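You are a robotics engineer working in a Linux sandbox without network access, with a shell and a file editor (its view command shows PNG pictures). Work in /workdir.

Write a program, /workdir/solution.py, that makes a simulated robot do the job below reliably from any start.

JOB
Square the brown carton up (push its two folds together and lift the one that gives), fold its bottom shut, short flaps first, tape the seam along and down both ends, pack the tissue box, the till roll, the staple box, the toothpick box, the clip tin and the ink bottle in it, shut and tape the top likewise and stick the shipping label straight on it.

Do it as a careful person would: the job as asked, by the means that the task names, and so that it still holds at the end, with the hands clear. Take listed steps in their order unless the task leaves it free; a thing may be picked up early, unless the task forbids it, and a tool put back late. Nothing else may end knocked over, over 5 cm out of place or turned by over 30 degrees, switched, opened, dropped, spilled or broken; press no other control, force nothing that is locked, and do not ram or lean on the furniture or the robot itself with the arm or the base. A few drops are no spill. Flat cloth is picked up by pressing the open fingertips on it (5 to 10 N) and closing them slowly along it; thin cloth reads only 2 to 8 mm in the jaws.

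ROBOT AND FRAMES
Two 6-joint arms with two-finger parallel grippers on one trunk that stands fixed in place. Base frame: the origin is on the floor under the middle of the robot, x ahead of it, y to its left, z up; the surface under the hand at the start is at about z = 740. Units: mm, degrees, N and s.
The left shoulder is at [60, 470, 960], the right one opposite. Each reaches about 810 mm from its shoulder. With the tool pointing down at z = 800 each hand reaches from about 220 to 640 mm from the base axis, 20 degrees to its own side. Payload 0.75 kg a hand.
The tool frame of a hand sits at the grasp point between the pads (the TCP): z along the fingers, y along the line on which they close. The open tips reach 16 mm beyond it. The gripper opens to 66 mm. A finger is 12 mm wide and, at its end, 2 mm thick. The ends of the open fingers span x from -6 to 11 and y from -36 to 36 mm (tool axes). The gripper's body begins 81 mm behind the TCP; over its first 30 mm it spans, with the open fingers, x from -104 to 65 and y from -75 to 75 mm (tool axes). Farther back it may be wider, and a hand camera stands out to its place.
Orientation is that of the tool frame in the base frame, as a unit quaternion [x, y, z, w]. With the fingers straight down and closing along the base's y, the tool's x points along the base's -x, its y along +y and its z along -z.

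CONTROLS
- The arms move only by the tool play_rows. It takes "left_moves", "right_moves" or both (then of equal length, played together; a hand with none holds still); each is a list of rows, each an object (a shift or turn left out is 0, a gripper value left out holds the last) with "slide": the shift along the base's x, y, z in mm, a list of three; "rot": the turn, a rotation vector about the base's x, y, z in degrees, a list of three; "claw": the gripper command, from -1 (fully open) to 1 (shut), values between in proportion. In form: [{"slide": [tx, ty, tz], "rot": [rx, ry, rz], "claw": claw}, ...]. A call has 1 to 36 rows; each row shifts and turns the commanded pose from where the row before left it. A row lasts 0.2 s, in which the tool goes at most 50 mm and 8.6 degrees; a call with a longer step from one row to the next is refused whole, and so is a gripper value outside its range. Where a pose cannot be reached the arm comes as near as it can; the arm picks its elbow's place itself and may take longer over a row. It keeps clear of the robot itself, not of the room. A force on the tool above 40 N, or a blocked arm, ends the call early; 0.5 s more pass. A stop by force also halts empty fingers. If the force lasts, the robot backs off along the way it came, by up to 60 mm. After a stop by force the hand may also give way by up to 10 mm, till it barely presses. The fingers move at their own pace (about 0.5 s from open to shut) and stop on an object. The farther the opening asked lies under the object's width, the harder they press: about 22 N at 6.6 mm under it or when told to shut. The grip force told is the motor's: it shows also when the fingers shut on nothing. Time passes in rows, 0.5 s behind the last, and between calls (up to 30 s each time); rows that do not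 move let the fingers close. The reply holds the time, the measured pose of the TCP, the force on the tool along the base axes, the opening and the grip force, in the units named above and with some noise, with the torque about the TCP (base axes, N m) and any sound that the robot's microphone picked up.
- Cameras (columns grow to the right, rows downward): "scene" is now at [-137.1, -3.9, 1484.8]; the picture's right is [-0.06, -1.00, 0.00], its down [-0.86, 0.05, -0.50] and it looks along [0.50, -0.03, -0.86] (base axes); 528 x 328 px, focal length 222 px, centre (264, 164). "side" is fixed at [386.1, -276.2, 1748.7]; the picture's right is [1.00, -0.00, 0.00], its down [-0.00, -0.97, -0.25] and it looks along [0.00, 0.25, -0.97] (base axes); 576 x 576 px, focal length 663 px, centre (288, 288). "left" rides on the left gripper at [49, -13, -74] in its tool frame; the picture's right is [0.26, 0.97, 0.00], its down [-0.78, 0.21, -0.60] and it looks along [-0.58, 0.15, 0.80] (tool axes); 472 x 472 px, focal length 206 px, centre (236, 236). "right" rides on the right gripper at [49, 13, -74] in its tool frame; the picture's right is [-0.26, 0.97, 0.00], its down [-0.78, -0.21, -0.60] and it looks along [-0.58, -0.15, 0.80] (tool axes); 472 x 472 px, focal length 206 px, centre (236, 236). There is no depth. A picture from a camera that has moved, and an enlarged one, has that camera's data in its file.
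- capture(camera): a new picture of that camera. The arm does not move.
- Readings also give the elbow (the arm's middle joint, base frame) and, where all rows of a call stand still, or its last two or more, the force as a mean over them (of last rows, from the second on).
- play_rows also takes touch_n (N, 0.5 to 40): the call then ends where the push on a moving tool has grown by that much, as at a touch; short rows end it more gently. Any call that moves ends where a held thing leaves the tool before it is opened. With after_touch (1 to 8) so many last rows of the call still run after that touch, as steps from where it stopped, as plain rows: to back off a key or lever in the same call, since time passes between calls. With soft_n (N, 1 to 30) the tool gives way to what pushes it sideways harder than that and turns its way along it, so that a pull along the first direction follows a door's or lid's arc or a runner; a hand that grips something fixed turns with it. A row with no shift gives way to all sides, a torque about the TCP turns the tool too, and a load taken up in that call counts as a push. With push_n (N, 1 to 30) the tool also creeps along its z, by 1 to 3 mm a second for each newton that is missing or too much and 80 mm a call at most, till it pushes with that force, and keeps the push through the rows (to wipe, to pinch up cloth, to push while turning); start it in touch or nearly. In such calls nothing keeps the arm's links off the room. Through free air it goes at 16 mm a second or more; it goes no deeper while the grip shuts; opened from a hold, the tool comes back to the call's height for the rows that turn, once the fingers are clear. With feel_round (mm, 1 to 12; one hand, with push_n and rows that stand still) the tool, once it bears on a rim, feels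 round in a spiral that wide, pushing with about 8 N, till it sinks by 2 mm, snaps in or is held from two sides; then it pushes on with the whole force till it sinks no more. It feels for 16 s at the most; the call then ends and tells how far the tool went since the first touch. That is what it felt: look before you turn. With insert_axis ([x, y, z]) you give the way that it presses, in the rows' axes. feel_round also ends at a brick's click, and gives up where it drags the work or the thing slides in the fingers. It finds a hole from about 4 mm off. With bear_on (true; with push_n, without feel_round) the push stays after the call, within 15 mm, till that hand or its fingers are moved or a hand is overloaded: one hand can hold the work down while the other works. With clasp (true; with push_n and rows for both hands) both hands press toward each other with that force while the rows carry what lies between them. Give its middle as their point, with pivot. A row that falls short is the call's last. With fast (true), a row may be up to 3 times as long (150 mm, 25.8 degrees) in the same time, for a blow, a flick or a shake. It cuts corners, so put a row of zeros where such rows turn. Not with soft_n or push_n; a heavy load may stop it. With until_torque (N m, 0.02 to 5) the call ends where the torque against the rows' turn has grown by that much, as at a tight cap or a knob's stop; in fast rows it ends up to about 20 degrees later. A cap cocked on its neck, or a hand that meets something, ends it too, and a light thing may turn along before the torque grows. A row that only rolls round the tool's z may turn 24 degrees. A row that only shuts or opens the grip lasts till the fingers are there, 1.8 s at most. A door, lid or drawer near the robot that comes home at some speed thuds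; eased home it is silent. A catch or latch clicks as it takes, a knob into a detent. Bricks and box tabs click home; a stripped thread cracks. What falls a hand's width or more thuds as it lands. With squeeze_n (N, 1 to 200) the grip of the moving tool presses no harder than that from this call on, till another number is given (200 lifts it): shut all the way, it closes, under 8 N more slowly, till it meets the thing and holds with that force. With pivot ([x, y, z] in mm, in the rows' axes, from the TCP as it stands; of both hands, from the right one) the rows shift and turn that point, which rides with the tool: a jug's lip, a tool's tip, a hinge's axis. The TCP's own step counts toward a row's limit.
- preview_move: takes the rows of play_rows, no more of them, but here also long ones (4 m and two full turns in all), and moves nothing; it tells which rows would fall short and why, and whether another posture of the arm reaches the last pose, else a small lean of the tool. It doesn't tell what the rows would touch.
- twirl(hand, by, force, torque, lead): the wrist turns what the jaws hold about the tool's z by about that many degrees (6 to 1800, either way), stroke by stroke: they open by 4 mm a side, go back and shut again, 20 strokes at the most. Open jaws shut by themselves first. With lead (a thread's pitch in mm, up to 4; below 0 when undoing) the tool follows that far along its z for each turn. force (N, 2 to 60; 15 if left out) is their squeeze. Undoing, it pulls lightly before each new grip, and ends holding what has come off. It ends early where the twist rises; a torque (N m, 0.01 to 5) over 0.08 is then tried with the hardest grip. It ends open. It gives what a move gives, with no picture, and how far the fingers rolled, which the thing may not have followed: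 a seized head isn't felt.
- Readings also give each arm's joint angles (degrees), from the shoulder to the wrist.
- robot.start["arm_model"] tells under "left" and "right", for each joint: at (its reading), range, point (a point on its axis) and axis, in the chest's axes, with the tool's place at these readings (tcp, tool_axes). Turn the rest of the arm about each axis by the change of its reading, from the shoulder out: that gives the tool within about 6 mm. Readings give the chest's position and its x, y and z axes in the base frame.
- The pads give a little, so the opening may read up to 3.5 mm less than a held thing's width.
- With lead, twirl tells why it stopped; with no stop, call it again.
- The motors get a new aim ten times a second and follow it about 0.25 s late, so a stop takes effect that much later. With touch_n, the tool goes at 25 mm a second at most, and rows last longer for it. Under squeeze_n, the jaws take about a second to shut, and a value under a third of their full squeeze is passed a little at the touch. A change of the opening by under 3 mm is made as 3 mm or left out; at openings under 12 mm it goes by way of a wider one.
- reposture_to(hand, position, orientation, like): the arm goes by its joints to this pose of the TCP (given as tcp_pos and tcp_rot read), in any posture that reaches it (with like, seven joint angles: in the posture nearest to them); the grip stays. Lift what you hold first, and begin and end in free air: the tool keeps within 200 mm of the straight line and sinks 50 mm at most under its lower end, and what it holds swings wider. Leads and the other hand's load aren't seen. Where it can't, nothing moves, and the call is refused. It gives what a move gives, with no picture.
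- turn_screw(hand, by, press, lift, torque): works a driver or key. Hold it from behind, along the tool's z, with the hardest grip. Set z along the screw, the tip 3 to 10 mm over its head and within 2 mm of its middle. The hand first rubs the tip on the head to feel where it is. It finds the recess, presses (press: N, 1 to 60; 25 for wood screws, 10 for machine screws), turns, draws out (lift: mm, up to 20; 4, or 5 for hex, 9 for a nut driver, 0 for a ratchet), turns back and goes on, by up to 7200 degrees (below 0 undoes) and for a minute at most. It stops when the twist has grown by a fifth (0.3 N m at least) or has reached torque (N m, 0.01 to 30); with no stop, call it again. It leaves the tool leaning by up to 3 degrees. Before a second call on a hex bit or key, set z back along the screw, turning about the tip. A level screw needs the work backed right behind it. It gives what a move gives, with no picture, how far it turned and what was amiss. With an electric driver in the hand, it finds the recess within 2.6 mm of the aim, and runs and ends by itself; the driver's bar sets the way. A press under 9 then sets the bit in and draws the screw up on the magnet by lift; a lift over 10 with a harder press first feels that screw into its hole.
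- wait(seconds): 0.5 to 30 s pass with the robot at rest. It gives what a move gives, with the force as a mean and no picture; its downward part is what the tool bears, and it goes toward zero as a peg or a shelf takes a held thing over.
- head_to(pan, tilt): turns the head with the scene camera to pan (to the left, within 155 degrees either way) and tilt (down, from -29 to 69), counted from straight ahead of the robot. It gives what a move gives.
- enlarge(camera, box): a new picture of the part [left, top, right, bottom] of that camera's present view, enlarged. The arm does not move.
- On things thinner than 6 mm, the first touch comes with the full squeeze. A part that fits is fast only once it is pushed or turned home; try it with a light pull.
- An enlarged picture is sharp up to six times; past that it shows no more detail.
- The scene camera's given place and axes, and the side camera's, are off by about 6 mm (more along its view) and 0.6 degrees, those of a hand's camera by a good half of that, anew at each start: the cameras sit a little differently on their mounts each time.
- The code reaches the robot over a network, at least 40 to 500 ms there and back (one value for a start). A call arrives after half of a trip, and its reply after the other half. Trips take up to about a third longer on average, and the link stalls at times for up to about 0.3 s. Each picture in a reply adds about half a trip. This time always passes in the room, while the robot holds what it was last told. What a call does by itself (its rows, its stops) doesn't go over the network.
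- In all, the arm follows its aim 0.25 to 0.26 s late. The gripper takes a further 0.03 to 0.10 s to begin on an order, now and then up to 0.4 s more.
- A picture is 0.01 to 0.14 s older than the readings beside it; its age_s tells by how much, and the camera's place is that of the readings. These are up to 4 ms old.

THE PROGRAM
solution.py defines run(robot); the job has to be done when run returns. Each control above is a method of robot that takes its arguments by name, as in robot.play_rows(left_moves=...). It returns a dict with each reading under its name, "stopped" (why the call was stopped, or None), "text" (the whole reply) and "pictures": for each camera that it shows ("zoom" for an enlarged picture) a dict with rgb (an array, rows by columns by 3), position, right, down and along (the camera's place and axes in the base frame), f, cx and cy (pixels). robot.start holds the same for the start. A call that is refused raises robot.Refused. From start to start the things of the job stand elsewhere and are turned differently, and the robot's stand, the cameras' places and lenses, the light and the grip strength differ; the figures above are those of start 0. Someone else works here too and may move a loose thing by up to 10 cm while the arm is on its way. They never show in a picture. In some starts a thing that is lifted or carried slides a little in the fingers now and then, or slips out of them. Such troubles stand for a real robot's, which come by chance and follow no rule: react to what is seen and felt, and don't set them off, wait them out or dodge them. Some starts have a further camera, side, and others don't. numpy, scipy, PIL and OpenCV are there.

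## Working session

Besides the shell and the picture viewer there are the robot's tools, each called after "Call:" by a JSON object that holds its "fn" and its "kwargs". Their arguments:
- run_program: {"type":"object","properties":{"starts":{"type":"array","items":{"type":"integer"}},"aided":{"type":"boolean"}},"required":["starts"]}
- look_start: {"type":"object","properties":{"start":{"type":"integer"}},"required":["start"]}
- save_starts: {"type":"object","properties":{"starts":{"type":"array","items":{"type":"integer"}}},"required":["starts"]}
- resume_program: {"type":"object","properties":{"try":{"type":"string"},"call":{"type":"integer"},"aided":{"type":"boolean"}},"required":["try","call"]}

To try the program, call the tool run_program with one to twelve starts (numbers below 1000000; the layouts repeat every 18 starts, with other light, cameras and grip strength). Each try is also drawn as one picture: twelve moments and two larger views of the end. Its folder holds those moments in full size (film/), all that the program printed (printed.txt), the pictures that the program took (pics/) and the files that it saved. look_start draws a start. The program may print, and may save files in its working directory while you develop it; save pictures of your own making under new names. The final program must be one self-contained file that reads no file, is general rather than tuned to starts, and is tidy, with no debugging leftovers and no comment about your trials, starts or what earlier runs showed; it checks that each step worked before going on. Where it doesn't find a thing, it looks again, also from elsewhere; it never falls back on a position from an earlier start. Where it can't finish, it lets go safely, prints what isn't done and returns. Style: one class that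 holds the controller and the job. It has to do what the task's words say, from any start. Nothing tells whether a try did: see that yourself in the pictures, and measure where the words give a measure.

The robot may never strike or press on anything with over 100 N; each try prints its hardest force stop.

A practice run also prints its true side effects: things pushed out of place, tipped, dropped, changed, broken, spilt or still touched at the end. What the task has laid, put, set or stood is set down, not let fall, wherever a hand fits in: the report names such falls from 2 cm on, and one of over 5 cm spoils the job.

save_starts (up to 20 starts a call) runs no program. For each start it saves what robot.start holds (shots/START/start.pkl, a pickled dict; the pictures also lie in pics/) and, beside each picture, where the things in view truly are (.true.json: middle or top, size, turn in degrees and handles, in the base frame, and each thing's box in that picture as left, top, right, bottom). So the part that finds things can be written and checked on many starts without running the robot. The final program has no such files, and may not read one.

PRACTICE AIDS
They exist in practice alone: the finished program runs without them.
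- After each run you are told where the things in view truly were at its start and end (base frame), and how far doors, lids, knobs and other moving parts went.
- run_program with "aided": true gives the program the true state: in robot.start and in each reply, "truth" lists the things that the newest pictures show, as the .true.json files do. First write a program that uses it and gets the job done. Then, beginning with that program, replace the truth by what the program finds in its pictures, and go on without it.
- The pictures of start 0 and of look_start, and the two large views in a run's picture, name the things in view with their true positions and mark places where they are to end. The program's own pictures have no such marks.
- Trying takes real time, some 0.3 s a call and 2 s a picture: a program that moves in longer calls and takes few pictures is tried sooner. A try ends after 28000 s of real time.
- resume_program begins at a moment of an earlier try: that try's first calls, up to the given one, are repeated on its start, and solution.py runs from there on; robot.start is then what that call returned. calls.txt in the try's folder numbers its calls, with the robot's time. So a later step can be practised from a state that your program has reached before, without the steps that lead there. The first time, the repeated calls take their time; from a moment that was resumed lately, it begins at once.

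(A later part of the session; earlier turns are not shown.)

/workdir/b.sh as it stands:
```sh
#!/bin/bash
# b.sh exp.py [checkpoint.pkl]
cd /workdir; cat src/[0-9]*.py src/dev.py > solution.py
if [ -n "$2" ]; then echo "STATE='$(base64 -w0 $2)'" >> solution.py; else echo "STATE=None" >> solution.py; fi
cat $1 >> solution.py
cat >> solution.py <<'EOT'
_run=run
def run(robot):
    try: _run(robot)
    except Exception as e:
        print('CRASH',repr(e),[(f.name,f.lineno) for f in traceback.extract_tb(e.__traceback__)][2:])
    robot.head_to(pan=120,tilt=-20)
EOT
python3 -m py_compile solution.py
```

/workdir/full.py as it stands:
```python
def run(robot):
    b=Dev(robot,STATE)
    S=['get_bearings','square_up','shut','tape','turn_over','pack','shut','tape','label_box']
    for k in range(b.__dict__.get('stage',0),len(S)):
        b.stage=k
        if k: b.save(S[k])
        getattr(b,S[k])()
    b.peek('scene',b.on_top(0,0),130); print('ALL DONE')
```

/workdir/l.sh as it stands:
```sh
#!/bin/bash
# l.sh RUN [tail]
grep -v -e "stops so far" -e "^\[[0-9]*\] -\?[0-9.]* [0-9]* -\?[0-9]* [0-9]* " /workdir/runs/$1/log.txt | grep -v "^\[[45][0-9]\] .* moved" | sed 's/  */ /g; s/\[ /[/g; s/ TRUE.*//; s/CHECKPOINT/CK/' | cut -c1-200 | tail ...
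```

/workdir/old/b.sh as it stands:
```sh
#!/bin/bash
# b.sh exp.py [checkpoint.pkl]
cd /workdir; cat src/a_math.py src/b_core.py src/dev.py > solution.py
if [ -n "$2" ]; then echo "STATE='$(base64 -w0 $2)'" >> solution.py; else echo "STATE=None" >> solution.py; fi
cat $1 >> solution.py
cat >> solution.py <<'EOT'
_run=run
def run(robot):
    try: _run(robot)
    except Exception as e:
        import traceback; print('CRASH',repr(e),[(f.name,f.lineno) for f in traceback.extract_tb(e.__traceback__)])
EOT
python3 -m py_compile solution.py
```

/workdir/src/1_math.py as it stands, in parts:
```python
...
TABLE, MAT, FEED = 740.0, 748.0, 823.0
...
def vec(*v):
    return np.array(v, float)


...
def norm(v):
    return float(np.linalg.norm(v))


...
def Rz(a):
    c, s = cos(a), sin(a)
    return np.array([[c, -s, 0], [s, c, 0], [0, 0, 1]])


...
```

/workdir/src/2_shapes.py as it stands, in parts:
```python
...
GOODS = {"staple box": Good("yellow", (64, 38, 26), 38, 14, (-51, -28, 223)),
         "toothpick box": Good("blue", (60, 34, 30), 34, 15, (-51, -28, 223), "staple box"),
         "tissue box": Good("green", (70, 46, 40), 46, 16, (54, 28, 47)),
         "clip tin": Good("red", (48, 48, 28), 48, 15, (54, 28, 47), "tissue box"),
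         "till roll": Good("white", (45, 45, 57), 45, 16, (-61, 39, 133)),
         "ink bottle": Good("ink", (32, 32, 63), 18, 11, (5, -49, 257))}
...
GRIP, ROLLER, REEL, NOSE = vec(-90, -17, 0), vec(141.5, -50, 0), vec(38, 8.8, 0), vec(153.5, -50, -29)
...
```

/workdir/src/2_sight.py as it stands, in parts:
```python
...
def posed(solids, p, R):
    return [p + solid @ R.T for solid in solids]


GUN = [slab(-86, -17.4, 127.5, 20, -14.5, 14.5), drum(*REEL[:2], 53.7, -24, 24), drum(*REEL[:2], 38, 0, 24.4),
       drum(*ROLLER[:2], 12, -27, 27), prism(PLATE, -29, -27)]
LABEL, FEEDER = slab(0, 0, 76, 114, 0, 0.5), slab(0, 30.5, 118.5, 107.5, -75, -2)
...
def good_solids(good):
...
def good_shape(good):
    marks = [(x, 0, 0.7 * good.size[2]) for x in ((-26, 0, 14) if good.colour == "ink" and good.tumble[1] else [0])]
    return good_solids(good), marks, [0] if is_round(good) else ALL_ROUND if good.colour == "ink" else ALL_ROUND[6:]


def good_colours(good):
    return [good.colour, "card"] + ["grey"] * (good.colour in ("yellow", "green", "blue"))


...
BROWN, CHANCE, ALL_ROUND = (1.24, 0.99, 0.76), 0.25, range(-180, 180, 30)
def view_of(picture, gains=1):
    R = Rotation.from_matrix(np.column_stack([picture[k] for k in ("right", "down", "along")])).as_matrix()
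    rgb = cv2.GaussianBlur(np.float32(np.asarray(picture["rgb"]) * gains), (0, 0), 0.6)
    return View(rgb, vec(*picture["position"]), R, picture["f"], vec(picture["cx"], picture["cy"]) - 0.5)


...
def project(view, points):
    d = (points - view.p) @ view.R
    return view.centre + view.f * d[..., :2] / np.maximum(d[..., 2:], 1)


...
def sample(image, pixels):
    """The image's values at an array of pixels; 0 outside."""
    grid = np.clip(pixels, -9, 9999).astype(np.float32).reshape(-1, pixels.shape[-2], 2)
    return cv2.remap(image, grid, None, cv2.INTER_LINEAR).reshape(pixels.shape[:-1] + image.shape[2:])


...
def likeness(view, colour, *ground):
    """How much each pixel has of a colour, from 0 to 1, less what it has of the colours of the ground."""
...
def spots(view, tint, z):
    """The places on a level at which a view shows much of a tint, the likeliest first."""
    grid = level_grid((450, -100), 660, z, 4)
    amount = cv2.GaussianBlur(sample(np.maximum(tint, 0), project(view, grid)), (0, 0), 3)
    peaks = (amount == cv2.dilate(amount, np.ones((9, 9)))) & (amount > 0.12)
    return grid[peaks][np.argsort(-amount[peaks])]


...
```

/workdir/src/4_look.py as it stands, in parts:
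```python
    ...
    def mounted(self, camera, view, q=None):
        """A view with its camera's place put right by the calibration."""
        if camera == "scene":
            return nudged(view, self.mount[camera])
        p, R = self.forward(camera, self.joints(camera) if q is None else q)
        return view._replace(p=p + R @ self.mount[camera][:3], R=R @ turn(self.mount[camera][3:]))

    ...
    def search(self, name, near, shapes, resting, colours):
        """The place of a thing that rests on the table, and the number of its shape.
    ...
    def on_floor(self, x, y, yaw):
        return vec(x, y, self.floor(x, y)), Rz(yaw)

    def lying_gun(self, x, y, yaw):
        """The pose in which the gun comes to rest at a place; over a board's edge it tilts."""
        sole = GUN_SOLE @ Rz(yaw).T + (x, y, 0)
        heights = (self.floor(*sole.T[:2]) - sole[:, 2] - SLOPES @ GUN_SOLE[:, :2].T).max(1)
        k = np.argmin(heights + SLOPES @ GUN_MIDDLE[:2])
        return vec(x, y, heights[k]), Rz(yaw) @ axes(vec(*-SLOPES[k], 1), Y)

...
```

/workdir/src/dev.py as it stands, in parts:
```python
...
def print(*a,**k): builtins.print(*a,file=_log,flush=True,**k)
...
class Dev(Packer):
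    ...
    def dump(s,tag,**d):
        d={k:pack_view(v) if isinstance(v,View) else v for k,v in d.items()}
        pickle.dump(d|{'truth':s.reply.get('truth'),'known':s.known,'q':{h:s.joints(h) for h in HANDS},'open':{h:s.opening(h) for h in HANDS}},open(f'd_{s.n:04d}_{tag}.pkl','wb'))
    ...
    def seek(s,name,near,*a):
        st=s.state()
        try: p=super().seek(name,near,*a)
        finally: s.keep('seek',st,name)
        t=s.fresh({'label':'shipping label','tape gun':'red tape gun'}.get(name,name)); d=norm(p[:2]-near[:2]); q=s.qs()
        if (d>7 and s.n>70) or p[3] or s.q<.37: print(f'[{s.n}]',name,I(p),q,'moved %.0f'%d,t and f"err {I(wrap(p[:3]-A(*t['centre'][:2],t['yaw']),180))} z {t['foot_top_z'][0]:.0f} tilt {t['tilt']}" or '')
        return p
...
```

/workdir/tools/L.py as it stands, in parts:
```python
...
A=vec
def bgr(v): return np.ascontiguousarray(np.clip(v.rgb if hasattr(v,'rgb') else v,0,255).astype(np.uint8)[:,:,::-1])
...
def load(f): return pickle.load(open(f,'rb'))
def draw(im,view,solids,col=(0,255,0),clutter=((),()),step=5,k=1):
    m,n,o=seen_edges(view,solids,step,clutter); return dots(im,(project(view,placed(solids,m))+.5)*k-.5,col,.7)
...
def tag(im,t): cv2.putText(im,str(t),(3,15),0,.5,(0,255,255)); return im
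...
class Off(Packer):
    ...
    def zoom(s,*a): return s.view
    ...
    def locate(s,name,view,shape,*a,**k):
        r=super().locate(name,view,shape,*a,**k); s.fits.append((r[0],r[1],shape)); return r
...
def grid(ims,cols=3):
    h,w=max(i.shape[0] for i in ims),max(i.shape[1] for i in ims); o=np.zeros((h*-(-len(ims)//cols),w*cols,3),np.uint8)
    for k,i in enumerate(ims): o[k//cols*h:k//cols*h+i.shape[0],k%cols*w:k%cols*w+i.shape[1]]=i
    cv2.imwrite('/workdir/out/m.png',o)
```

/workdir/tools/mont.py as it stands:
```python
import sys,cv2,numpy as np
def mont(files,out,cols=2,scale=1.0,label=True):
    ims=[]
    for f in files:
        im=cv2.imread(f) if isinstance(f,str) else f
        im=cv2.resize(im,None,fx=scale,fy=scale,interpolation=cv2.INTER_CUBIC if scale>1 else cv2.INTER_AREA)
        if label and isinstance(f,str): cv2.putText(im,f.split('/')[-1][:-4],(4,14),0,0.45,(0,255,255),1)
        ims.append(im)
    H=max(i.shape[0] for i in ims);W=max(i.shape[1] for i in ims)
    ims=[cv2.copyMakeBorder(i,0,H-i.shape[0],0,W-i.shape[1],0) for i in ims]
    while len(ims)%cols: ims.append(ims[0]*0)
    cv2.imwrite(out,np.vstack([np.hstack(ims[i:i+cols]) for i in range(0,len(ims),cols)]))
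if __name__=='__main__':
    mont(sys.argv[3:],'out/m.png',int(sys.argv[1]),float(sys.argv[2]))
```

View /workdir/out/m.png

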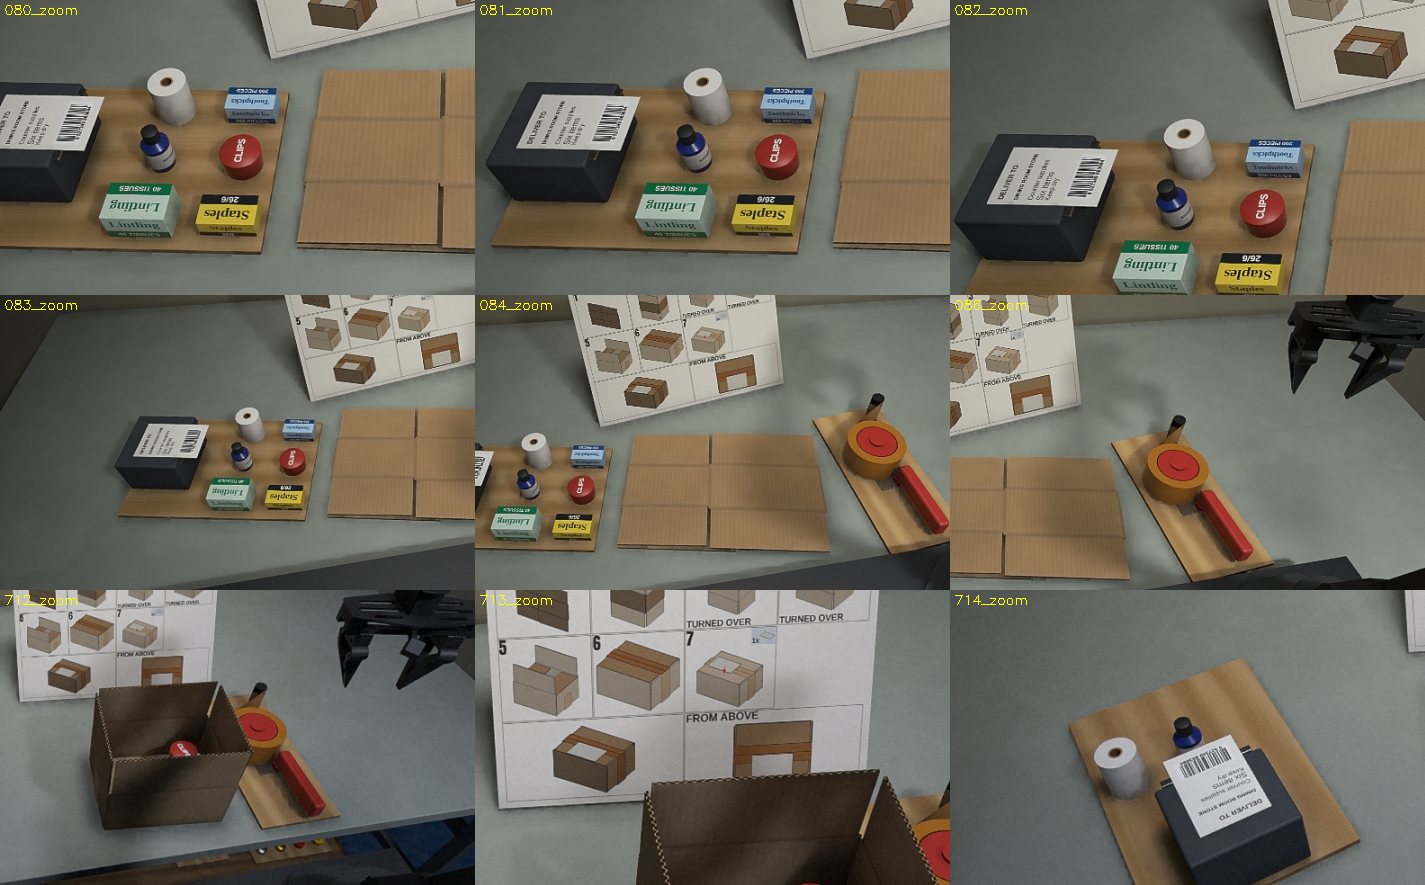

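```bash
cd /workdir; ./b.sh full.py
```

```text
(no output)
```

Call:
{"fn": "run_program", "kwargs": {"starts": [216,227], "aided": true}}

```text
start 216: the program ran to its end; ended at 1485 s after 849 calls; force stops 0; side effects: none; picture: runs/141_start216/film.png
truly, at the start (base frame, mm): brown carton middle [420.0, -77.0, 742.0], turned -102.0 degrees; tissue box middle [375.0, 215.0, 768.0], turned 78.0 degrees; brown carton inside top [376.0, -68.0, 823.0], turned -102.0 degrees; till roll middle [528.0, 184.0, 776.0], turned -12.0 degrees; staple box middle [355.0, 120.0, 761.0], turned 78.0 degrees; toothpick box middle [508.0, 88.0, 763.0], turned 78.0 degrees; clip tin middle [432.0, 104.0, 762.0], turned -12.0 degrees; ink bottle middle [451.0, 199.0, 779.0], turned -12.0 degrees; shipping label middle [474.0, 312.0, 823.0], turned -12.0 degrees; brown carton left bottom flap middle [340.0, -34.0, 748.0], turned to 0.0 degrees (shut 90.0, open 0.0); brown carton front bottom flap middle [331.0, -58.0, 742.0], turned to 0.0 degrees (shut 90.0, open 0.0); brown carton back bottom flap middle [297.0, -214.0, 751.0], turned to 0.0 degrees (shut 90.0, open 0.0); brown carton left wall middle [425.0, -52.0, 748.0], turned to 2.0 degrees (shut 90.0, open 0.0); brown carton back wall middle [386.0, -233.0, 751.0], turned to 178.0 degrees (shut 90.0, open 0.0); goods board middle [458.0, 233.0, 744.0], turned -12.0 degrees; label feeder middle [479.0, 337.0, 785.0], turned -12.0 degrees
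truly, at the end (base frame, mm): brown carton middle [445.0, -200.0, 792.0], turned -88.0 degrees; tissue box middle [395.0, -255.0, 767.0], turned 138.0 degrees; brown carton inside top [363.0, -202.0, 748.0], turned -88.0 degrees; till roll middle [399.0, -145.0, 776.0], turned -83.0 degrees; staple box middle [333.0, -155.0, 760.0], turned 134.0 degrees; toothpick box middle [336.0, -154.0, 788.0], turned 134.0 degrees; clip tin middle [393.0, -257.0, 801.0], turned -116.0 degrees; ink bottle middle [317.0, -211.0, 775.0], turned -63.0 degrees; shipping label middle [323.0, -184.0, 845.0], turned -178.0 degrees; red tape gun middle [368.0, -465.0, 777.0], turned 5.0 degrees; tape gun board middle [383.0, -467.0, 744.0], turned -85.0 degrees; brown carton right top flap middle [364.0, -271.0, 839.0], turned to 90.0 degrees (shut 90.0, open 0.0); brown carton right wall middle [367.0, -311.0, 792.0], turned to 88.1 degrees (shut 90.0, open 0.0); label feeder middle [479.0, 337.0, 785.0], turned -12.0 degrees; brown carton back top flap middle [322.0, -208.0, 843.0], turned to 90.3 degrees (shut 90.0, open 0.0); brown carton front top flap middle [404.0, -201.0, 843.0], turned to 90.2 degrees (shut 90.0, open 0.0)
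truly, parts that move: brown carton left bottom flap turns from 90 (shut) to 0 (open) degrees: 0 at the start, -0.8 to 99.4 on the way, 89.7 at the end; brown carton front bottom flap turns from 90 (shut) to 0 (open) degrees: 0 at the start, -1.2 to 90.3 on the way, 90 at the end; brown carton back bottom flap turns from 90 (shut) to 0 (open) degrees: 0 at the start, -8.3 to 90.3 on the way, 90 at the end; brown carton left wall turns from 90 (shut) to 0 (open) degrees: 2 at the start, 2 to 135 on the way, 88.1 at the end; brown carton back wall turns from 90 (shut) to 0 (open) degrees: 178 at the start, 45 to 178 on the way, 91.9 at the end; brown carton back top flap turns from 90 (shut) to 0 (open) degrees: 0 at the start, 0 to 90.3 on the way, 90.3 at the end; brown carton right bottom flap turns from 90 (shut) to 0 (open) degrees: -0 at the start, -0 to 103.7 on the way, 89.8 at the end; brown carton left top flap turns from 90 (shut) to 0 (open) degrees: 0 at the start, -1.1 to 94 on the way, 90 at the end

start 227: the program ran to its end; ended at 95 s after 68 calls; force stops 0; side effects: none; picture: runs/141_start227/film.png
truly, at the start (base frame, mm): tissue box middle [579.0, 96.0, 768.0], turned -159.0 degrees; brown carton inside top [471.0, -133.0, 823.0], turned -98.0 degrees; till roll middle [523.0, 242.0, 776.0], turned 111.0 degrees; staple box middle [670.0, 131.0, 761.0], turned -159.0 degrees; toothpick box middle [614.0, 276.0, 763.0], turned -159.0 degrees; clip tin middle [642.0, 204.0, 762.0], turned 111.0 degrees; ink bottle middle [551.0, 169.0, 779.0], turned 111.0 degrees; shipping label middle [444.0, 128.0, 823.0], turned 111.0 degrees; brown carton front bottom flap middle [425.0, -127.0, 742.0], turned to 0.0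 degrees (shut 90.0, open 0.0); brown carton left bottom flap middle [432.0, -103.0, 748.0], turned to 0.0 degrees (shut 90.0, open 0.0); brown carton back bottom flap middle [403.0, -286.0, 751.0], turned to 0.0 degrees (shut 90.0, open 0.0); brown carton left wall middle [519.0, -115.0, 748.0], turned to 2.0 degrees (shut 90.0, open 0.0); brown carton back wall middle [494.0, -298.0, 751.0], turned to 178.0 degrees (shut 90.0, open 0.0); brown carton left top flap middle [605.0, -126.0, 748.0], turned to 0.0 degrees (shut 90.0, open 0.0); brown carton front top flap middle [606.0, -152.0, 742.0], turned to 0.0 degrees (shut 90.0, open 0.0); brown carton back top flap middle [584.0, -310.0, 751.0], turned to 0.0 degrees (shut 90.0, open 0.0)
truly, at the end (base frame, mm): brown carton middle [515.0, -139.0, 742.0], turned -98.0 degrees; tissue box middle [579.0, 96.0, 768.0], turned -159.0 degrees; brown carton inside top [471.0, -133.0, 823.0], turned -98.0 degrees; till roll middle [523.0, 242.0, 776.0], turned 111.0 degrees; staple box middle [670.0, 131.0, 761.0], turned -159.0 degrees; toothpick box middle [614.0, 276.0, 763.0], turned -159.0 degrees; clip tin middle [642.0, 204.0, 762.0], turned 111.0 degrees; ink bottle middle [551.0, 169.0, 779.0], turned 111.0 degrees; shipping label middle [444.0, 128.0, 823.0], turned 111.0 degrees; red tape gun middle [456.0, -548.0, 777.0], turned 0.0 degrees; tape gun board middle [458.0, -551.0, 744.0], turned -90.0 degrees; brown carton right bottom flap middle [404.0, -311.0, 745.0], turned to -0.0 degrees (shut 90.0, open 0.0); brown carton back bottom flap middle [403.0, -286.0, 751.0], turned to 0.0 degrees (shut 90.0, open 0.0); brown carton right wall middle [490.0, -323.0, 745.0], turned to 2.0 degrees (shut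 90.0, open 0.0); brown carton back wall middle [494.0, -298.0, 751.0], turned to 178.0 degrees (shut 90.0, open 0.0)
truly, parts that move: brown carton front bottom flap turns from 90 (shut) to 0 (open) degrees: 0 at the start, 0 to 0 on the way, 0 at the end; brown carton left bottom flap turns from 90 (shut) to 0 (open) degrees: 0 at the start, 0 to 0 on the way, 0 at the end; brown carton back bottom flap turns from 90 (shut) to 0 (open) degrees: 0 at the start, 0 to 0 on the way, 0 at the end; brown carton left wall turns from 90 (shut) to 0 (open) degrees: 2 at the start, 2 to 2 on the way, 2 at the end; brown carton back wall turns from 90 (shut) to 0 (open) degrees: 178 at the start, 178 to 178 on the way, 178 at the end; brown carton left top flap turns from 90 (shut) to 0 (open) degrees: 0 at the start, 0 to 0 on the way, 0 at the end; brown carton front top flap turns from 90 (shut) to 0 (open) degrees: 0 at the start, 0 to 0 on the way, 0 at the end; brown carton back top flap turns from 90 (shut) to 0 (open) degrees: 0 at the start, 0 to 0 on the way, 0 at the end
```

```bash
cd /workdir; ./l.sh 141_start216 20; grep -e till -e CRASH -e DONE runs/141_start227/log.txt
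```

```text
[665] release | l e=[-5 0 -6] r=1 f=[-1 4 2] op=16
[671] box U [363 -209 -88 92 47 90 45 87] q=0.70x16 off [0 1 -1 0] err [-2 -1 0 0 2 2 0 87] dz -0
CK 671 tape t=1186
[689] grip right 21.8 32.7
[692] grasp at [258 163 53] lean 2 a=-1 pin [5 3 5] wag [-1 -2] q=0.53
[694] grasp at [263 165 53] lean 0 a=-7 pin [4 3 4] wag [-1 0] q=0.52
[696] grasp at [247 160 55] lean 4 a=-12 pin [7 3 4] wag [-1 -4] q=0.53
[698] grasp at [255 165 57] lean 2 a=-16 pin [7 3 3] wag [-1 -2] q=0.52
[700] grasp at [245 162 61] lean 4 a=-21 pin [9 4 2] wag [1 -5] q=0.53
[702] grasp at [301 10 -6] lean -0 a=-23 pin [-8 -4 2] wag [0 0] q=0.67
[706] grasp at [138 17 77] lean 20 a=-23 pin [-13 -3 0] wag [0 0] q=0.68
[708] grasp at [-138 9 70] lean 28 a=-23 pin [-17 -2 2] wag [-1 1] q=0.68
[711] grasp at [-139 5 -44] lean 8 a=-22 pin [-18 -1 4] wag [-1 1] q=0.68
[787] grasp at [302 -94 12] lean -1 a=-13 pin [-15 -2 0] wag [-1 0] q=0.67
[795] box U [362 -204 -89 92 80 90 90 87] q=0.63x2 off [-1 4 -1 0] err [-2 -1 0 0 -10 0 0 87] dz -0
[801] tape 999999999999999999999 665555545 999999999
CK 802 label_box t=1399
[814] grip left 0.0 33.1
label q=0.82 at [-22 -39] yaw 0.3
ALL DONE
CRASH RuntimeError('the till roll is not to be seen') [('get_bearings', 2208), ('survey', 1260), ('find_good', 1191), ('seek', 2349), ('seek', 1139), ('search', 1157)]
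```

```bash
cd /workdir; grep -h -e "till" runs/141_start216/log.txt | head -20; du -sh runs; ls -d runs/1[2-4]?_* | wc -l; cat > tools/goodq.py <<'EOF'
from L import *
from multiprocessing import Pool
def job(f):
    try: o=Off(f)
    except Exception as e: return None
    name=o.args[0]
    if name!=sys.argv[1]: return None
    t=next((t for t in o.d['truth'] or [] if t['name']==name),None)
    if not t or t['tilt']>10: return None
    tp=A(*t['centre'][:2],t['yaw']); g=GOODS[name]
    tint=likeness(o.view,*good_colours(g)); solids,marks,yaws=good_shape(g)
    q0,x0,_=o.locate(name,o.view,lambda x:posed(solids,*o.on_floor(*x)),[tp],(8,8,12 if len(yaws)>1 else .01),tint); o.fits=[]
    try: p=o.search(name,o.goods[name],[good_shape(g)],o.on_floor,good_colours(g))
    except Trouble: p=None
    good=[q for q,x,_ in o.fits if x is not None and norm(x[:2]-tp[:2])<10]
    return f,q0,norm(x0[:2]-tp[:2]),max([q for q,*_ in o.fits]+[0]),None if p is None else norm(p[:2]-tp[:2])
fs=sorted(f for r in sys.argv[2:] for f in glob.glob(f'/workdir/runs/{r}_*/v_*_seek.pkl'))
with Pool(2) as P: R=[r for r in P.map(job,fs,8) if r]
by={}
for r in R: by.setdefault(r[0].split('/')[3],[]).append(r)
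for k,rs in by.items(): print(k,' '.join(f"{r[3]:.2f}{'!' if r[4] is None else '' if r[4]<4 else '(%.0f)'%r[4]}" for r in rs))
EOF
cd tools; time python3 goodq.py "till roll" 132 135 141
```

```text
[543] closer right till roll MOVED q=0.00
[549] till roll [383 -24   0   0] q=0.56x2 moved 66 err [ -2  -1 -53] z 740 tilt 0
12G	runs
70
132_start73 0.66(5) 0.66(5) 0.66(5) 0.67(5) 0.67(5) 0.67(5) 0.66(5) 0.66(5) 0.67(5)
132_start74 0.52(5) 0.52(5) 0.53(5) 0.53(5) 0.51(5) 0.50(5) 0.52(5) 0.51(5)
132_start75 0.63(6)
132_start76 0.62(6) 0.66(6) 0.66(6) 0.67(6) 0.67(6) 0.67(6) 0.67(6) 0.67(6) 0.67(6) 0.62
132_start77 0.64(5) 0.18! 0.63(5) 0.65(5) 0.63(5) 0.64(5) 0.63(5) 0.63(5) 0.62(5) 0.65(5) 0.63(5) 0.52
132_start78 0.60(5) 0.60(4) 0.60(4) 0.61(5) 0.61(5) 0.54(5) 0.56(5) 0.55(5) 0.57(5)
132_start79 0.51 0.51 0.51 0.57 0.56(4) 0.55 0.54 0.55 0.54 0.54 0.54
132_start80 0.66 0.67 0.66 0.66 0.67 0.64 0.66 0.65 0.67 0.64 0.65 0.65 0.64
132_start81 0.64 0.64 0.64 0.65 0.63 0.63 0.63 0.63 0.63 0.64 0.64 0.63 0.52
132_start82 0.63(8) 0.56(9) 0.63(9) 0.61(8) 0.62(9) 0.62(9) 0.62(9) 0.62(9) 0.61(9)
135_start101 0.63(4) 0.63(4) 0.63(4) 0.64(4) 0.62(4) 0.60(4) 0.63(4) 0.63(4) 0.62(4) 0.62(4) 0.63(5) 0.64(4) 0.60(4) 0.61(4) 0.58(5)
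135_start103 0.68(5) 0.68(5) 0.68(4) 0.66(5) 0.68(5) 0.68(5) 0.67(4) 0.68(5) 0.67(4) 0.68(5) 0.68(4) 0.68(5) 0.69(5) 0.68(5) 0.68(5) 0.65(5) 0.68(5) 0.57
135_start75 0.64(6) 0.67(6) 0.68(6) 0.65(6) 0.67(6) 0.67(6) 0.66(6) 0.68(6) 0.66(6) 0.64(6) 0.66(6) 0.67(6) 0.64(5)
135_start84 0.62(7) 0.61(7) 0.62(7) 0.62(7) 0.61(7) 0.59(7) 0.59(7) 0.59(7)
135_start86 0.64(7) 0.67(7) 0.66(7) 0.66(7) 0.65(7) 0.67(7) 0.67(7) 0.67(7) 0.67(7) 0.65(7)
135_start87 0.64(6) 0.64(7) 0.63(7) 0.63(7) 0.64(7) 0.66(7) 0.66(7) 0.66(7) 0.64(7) 0.66(7) 0.58(5)
135_start88 0.67(7) 0.65(7) 0.65(7) 0.65(7) 0.65(6) 0.64(6) 0.68(6) 0.66(6) 0.67(6) 0.66(7) 0.52(4)
135_start89 0.62(7) 0.62(8) 0.63(7) 0.62(7) 0.58(8) 0.61(8) 0.62(7) 0.62(7)
135_start90 0.57(5) 0.57(5) 0.56(5) 0.60(5) 0.60(5) 0.59(5) 0.58(5) 0.58(4) 0.52
135_start93 0.57(6) 0.59(6) 0.59(6) 0.59(6) 0.53(6) 0.57(6) 0.57(6) 0.58(6) 0.56(6) 0.57(6) 0.55(6) 0.50
141_start216 0.58 0.59 0.57 0.60 0.61 0.59 0.58 0.59 0.59 0.56
141_start227 0.31!
real	0m11.906s
user	0m22.062s
sys	0m0.854s
```

```bash
cd /workdir/tools; ls ../runs/141_start227/pics/*.png | tail -5; ls ../runs/141_start227/v_*| tail -3; cat > t1.py <<'EOF'
from L import *
o=Off(sorted(glob.glob('/workdir/runs/141_start227/v_*seek.pkl'))[-1])
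def pic(f,o):
    j=json.load(open(f[:-4]+'.json')); j['rgb']=cv2.imread(f)[:,:,::-1]
    return o.mounted('scene',view_of(j,o.gains['scene']))
print(json.load(open(sorted(glob.glob('/workdir/runs/141_start227/pics/*.json'))[-1])))
o2=Off(sorted(glob.glob('/workdir/runs/141_start216/v_*seek.pkl'))[6])
ims=[]
for oo,f in [(o,f) for f in sorted(glob.glob('/workdir/runs/141_start227/pics/*zoom.png'))[-4:-1]]+[(o2,f'/workdir/runs/140_start216/pics/0{k}_zoom.png') for k in (81,82,83)]+[(o,f'/workdir/runs/140_start227/pics/{k}_zoom.png') for k in (694,703,704)]:
    v=pic(f,oo); tint=likeness(v,'white','card'); S=[p for p in spots(v,tint,748+40) if oo.edge-20<p[0]<790]
    im=bgr(v); im[...,0]=np.clip(tint,0,1)*255
    for k,p in enumerate(S[:30]): cv2.putText(im,str(k),tuple(project(v,p).astype(int)),0,.45,(0,0,255))
    ims.append(tag(im,f[-13:]))
grid(ims,3)
EOF
python3 t1.py
```

```text
../runs/141_start227/pics/076_zoom.png
../runs/141_start227/pics/077_zoom.png
../runs/141_start227/pics/078_zoom.png
../runs/141_start227/pics/079_zoom.png
../runs/141_start227/pics/080_zoom.png
../runs/141_start227/v_0060_seek.pkl
../runs/141_start227/v_0062_seek.pkl
../runs/141_start227/v_0067_seek.pkl
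{'position': [-127.5, -13.9, 1497.5], 'right': [-0.1719, -0.9851, 0.0], 'down': [-0.7555, 0.1319, -0.6418], 'along': [0.6322, -0.1103, -0.7669], 'f': 563.2, 'cx': 48.5, 'cy': 200.4, 'age_s': 0.023}
```

View /workdir/out/m.png

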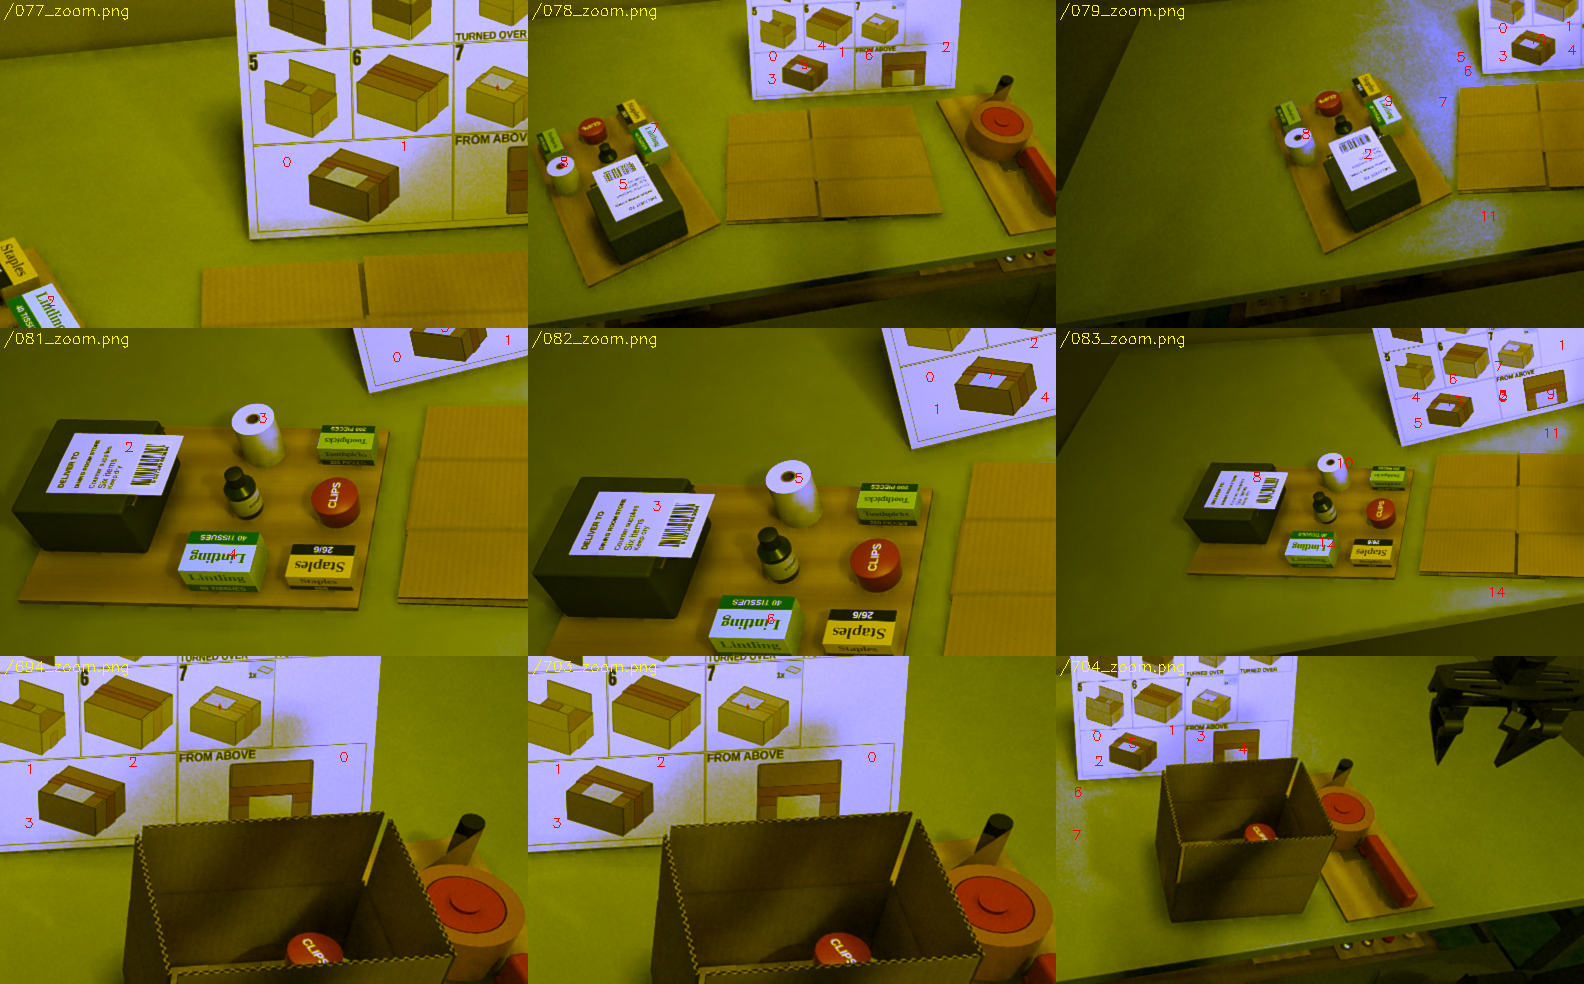

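```bash
cd /workdir/tools; cat > falseq.py <<'EOF'
from L import *
from multiprocessing import Pool
import random
def job(f):
    o=Off(f); out=[]
    if not o.d['truth'] or 'goods board' not in o.things: return out
    T={t['name']:t for t in o.d['truth']}
    for name in list(GOODS)+['label','tape gun']:
        if name in GOODS: (solids,marks,yaws),rest,cols=good_shape(GOODS[name]),o.on_floor,good_colours(GOODS[name])
        elif name=='label': (solids,marks,yaws),rest,cols=([LABEL, FEEDER], [(0, 0, 0)], ALL_ROUND),lambda x, y, yaw: (vec(x, y, FEED), Rz(yaw)),['white']
        else: (solids,marks,yaws),rest,cols=(GUN, [REEL + 24 * Z], ALL_ROUND),o.lying_gun,['red']
        t=T.get({'label':'shipping label','tape gun':'red tape gun'}.get(name,name)); tp=A(*t['centre'][:2]) if t else A(0,0)
        tint=likeness(o.view,*cols)
        S=[p for p in spots(o.view,tint,rest(400,100,0)[0][2]+marks[0][2]) if o.edge-20<p[0]<790][:20]
        tq,rank,fq,fx=0,-1,0,None
        for k,p in enumerate(S):
            q,x,_=o.locate(name,o.view,lambda x:posed(solids,*rest(*x)),[(*(p-Rz(y)@marks[0])[:2],y) for y in yaws],(8,8,12 if len(yaws)>1 else .01),tint)
            if norm(x[:2]-tp)<14:
                if q>tq+.03: tq,rank=q,k
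            elif norm(x[:2]-tp)>45 and q>fq: fq,fx=q,(k,x)
        out.append((name,f,len(S),tq,rank,fq,fx,'seek' in f and o.args[0]==name))
    return out
random.seed(0); fs=[]
for d in sorted(glob.glob('/workdir/runs/13[25]_*')+glob.glob('/workdir/runs/141_*')):
    a,b=glob.glob(d+'/v_*_seek.pkl'),glob.glob(d+'/v_*_box.pkl'); fs+=random.sample(a,min(len(a),7))+random.sample(b,min(len(b),3))
with Pool(2) as P: R=sum(P.map(job,fs,4),[])
pickle.dump(R,open('/workdir/out/falseq.pkl','wb'))
for name in list(GOODS)+['label','tape gun']:
    r=[x for x in R if x[0]==name]; tq=[x[3] for x in r if x[3]]; 
    print(name,'n',len(r),'cands',np.percentile([x[2] for x in r],(50,100)),'true',(np.percentile(tq,(0,5,20,50))*100).round(),'rank',np.percentile([x[4] for x in r if x[3]],(50,90,100)),'false',(np.percentile([x[5] for x in r],(50,90,97,100))*100).round())
EOF
time timeout 570 python3 falseq.py
```

```text
staple box n 210 cands [0. 2.] true [33. 41. 49. 55.] rank [0. 0. 0.] false [0. 0. 0. 6.]
toothpick box n 210 cands [1. 9.] true [42. 51. 55. 61.] rank [0. 0. 1.] false [ 0. 34. 45. 55.]
tissue box n 210 cands [1. 2.] true [32. 38. 42. 49.] rank [0. 0. 0.] false [0. 0. 0. 0.]
clip tin n 210 cands [1. 4.] true [43. 47. 50. 53.] rank [0. 2. 3.] false [ 0. 11. 27. 34.]
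till roll n 210 cands [ 6. 20.] true [44. 54. 58. 63.] rank [ 1.  4. 12.] false [23. 37. 49. 54.]
ink bottle n 210 cands [1. 1.] true [42. 44. 50. 54.] rank [0. 0. 0.] false [ 0.  0.  0. 21.]
label n 210 cands [ 5.5 20. ] true [31. 61. 65. 68.] rank [ 0.  3. 12.] false [28. 40. 45. 48.]
tape gun n 210 cands [1. 4.] true [49. 55. 57. 59.] rank [0. 0. 1.] false [15. 58. 61. 63.]
real	4m46.202s
user	9m23.842s
sys	0m2.910s
```

```bash
cd /workdir/tools; cat > t2.py <<'EOF'
from L import *
R=load('/workdir/out/falseq.pkl'); ims=[]
for name,n in(('till roll',12),('toothpick box',9),('tape gun',3)):
    seen=set()
    for r in sorted((x for x in R if x[0]==name),key=lambda x:-x[5]):
        key=r[1].split('/')[3]+r[1][-8:]
        if key in seen: continue
        seen.add(key)
        if len(seen)>n: break
        o=Off(r[1]); sol=posed(GUN,*o.lying_gun(*r[6][1])) if name=='tape gun' else posed(good_solids(GOODS[name]),*o.on_floor(*r[6][1]))
        im=draw(bgr(o.view),o.view,sol,(0,255,0)); im=cv2.resize(im,None,fx=.72,fy=.72,interpolation=cv2.INTER_AREA)
        ims.append(tag(im,f"{name[:4]} {r[5]:.2f} true {r[3]:.2f} {key[:12]} {r[6][1][:2].round()}"))
grid(ims,4)
EOF
python3 t2.py
```

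```text
(no output)
```

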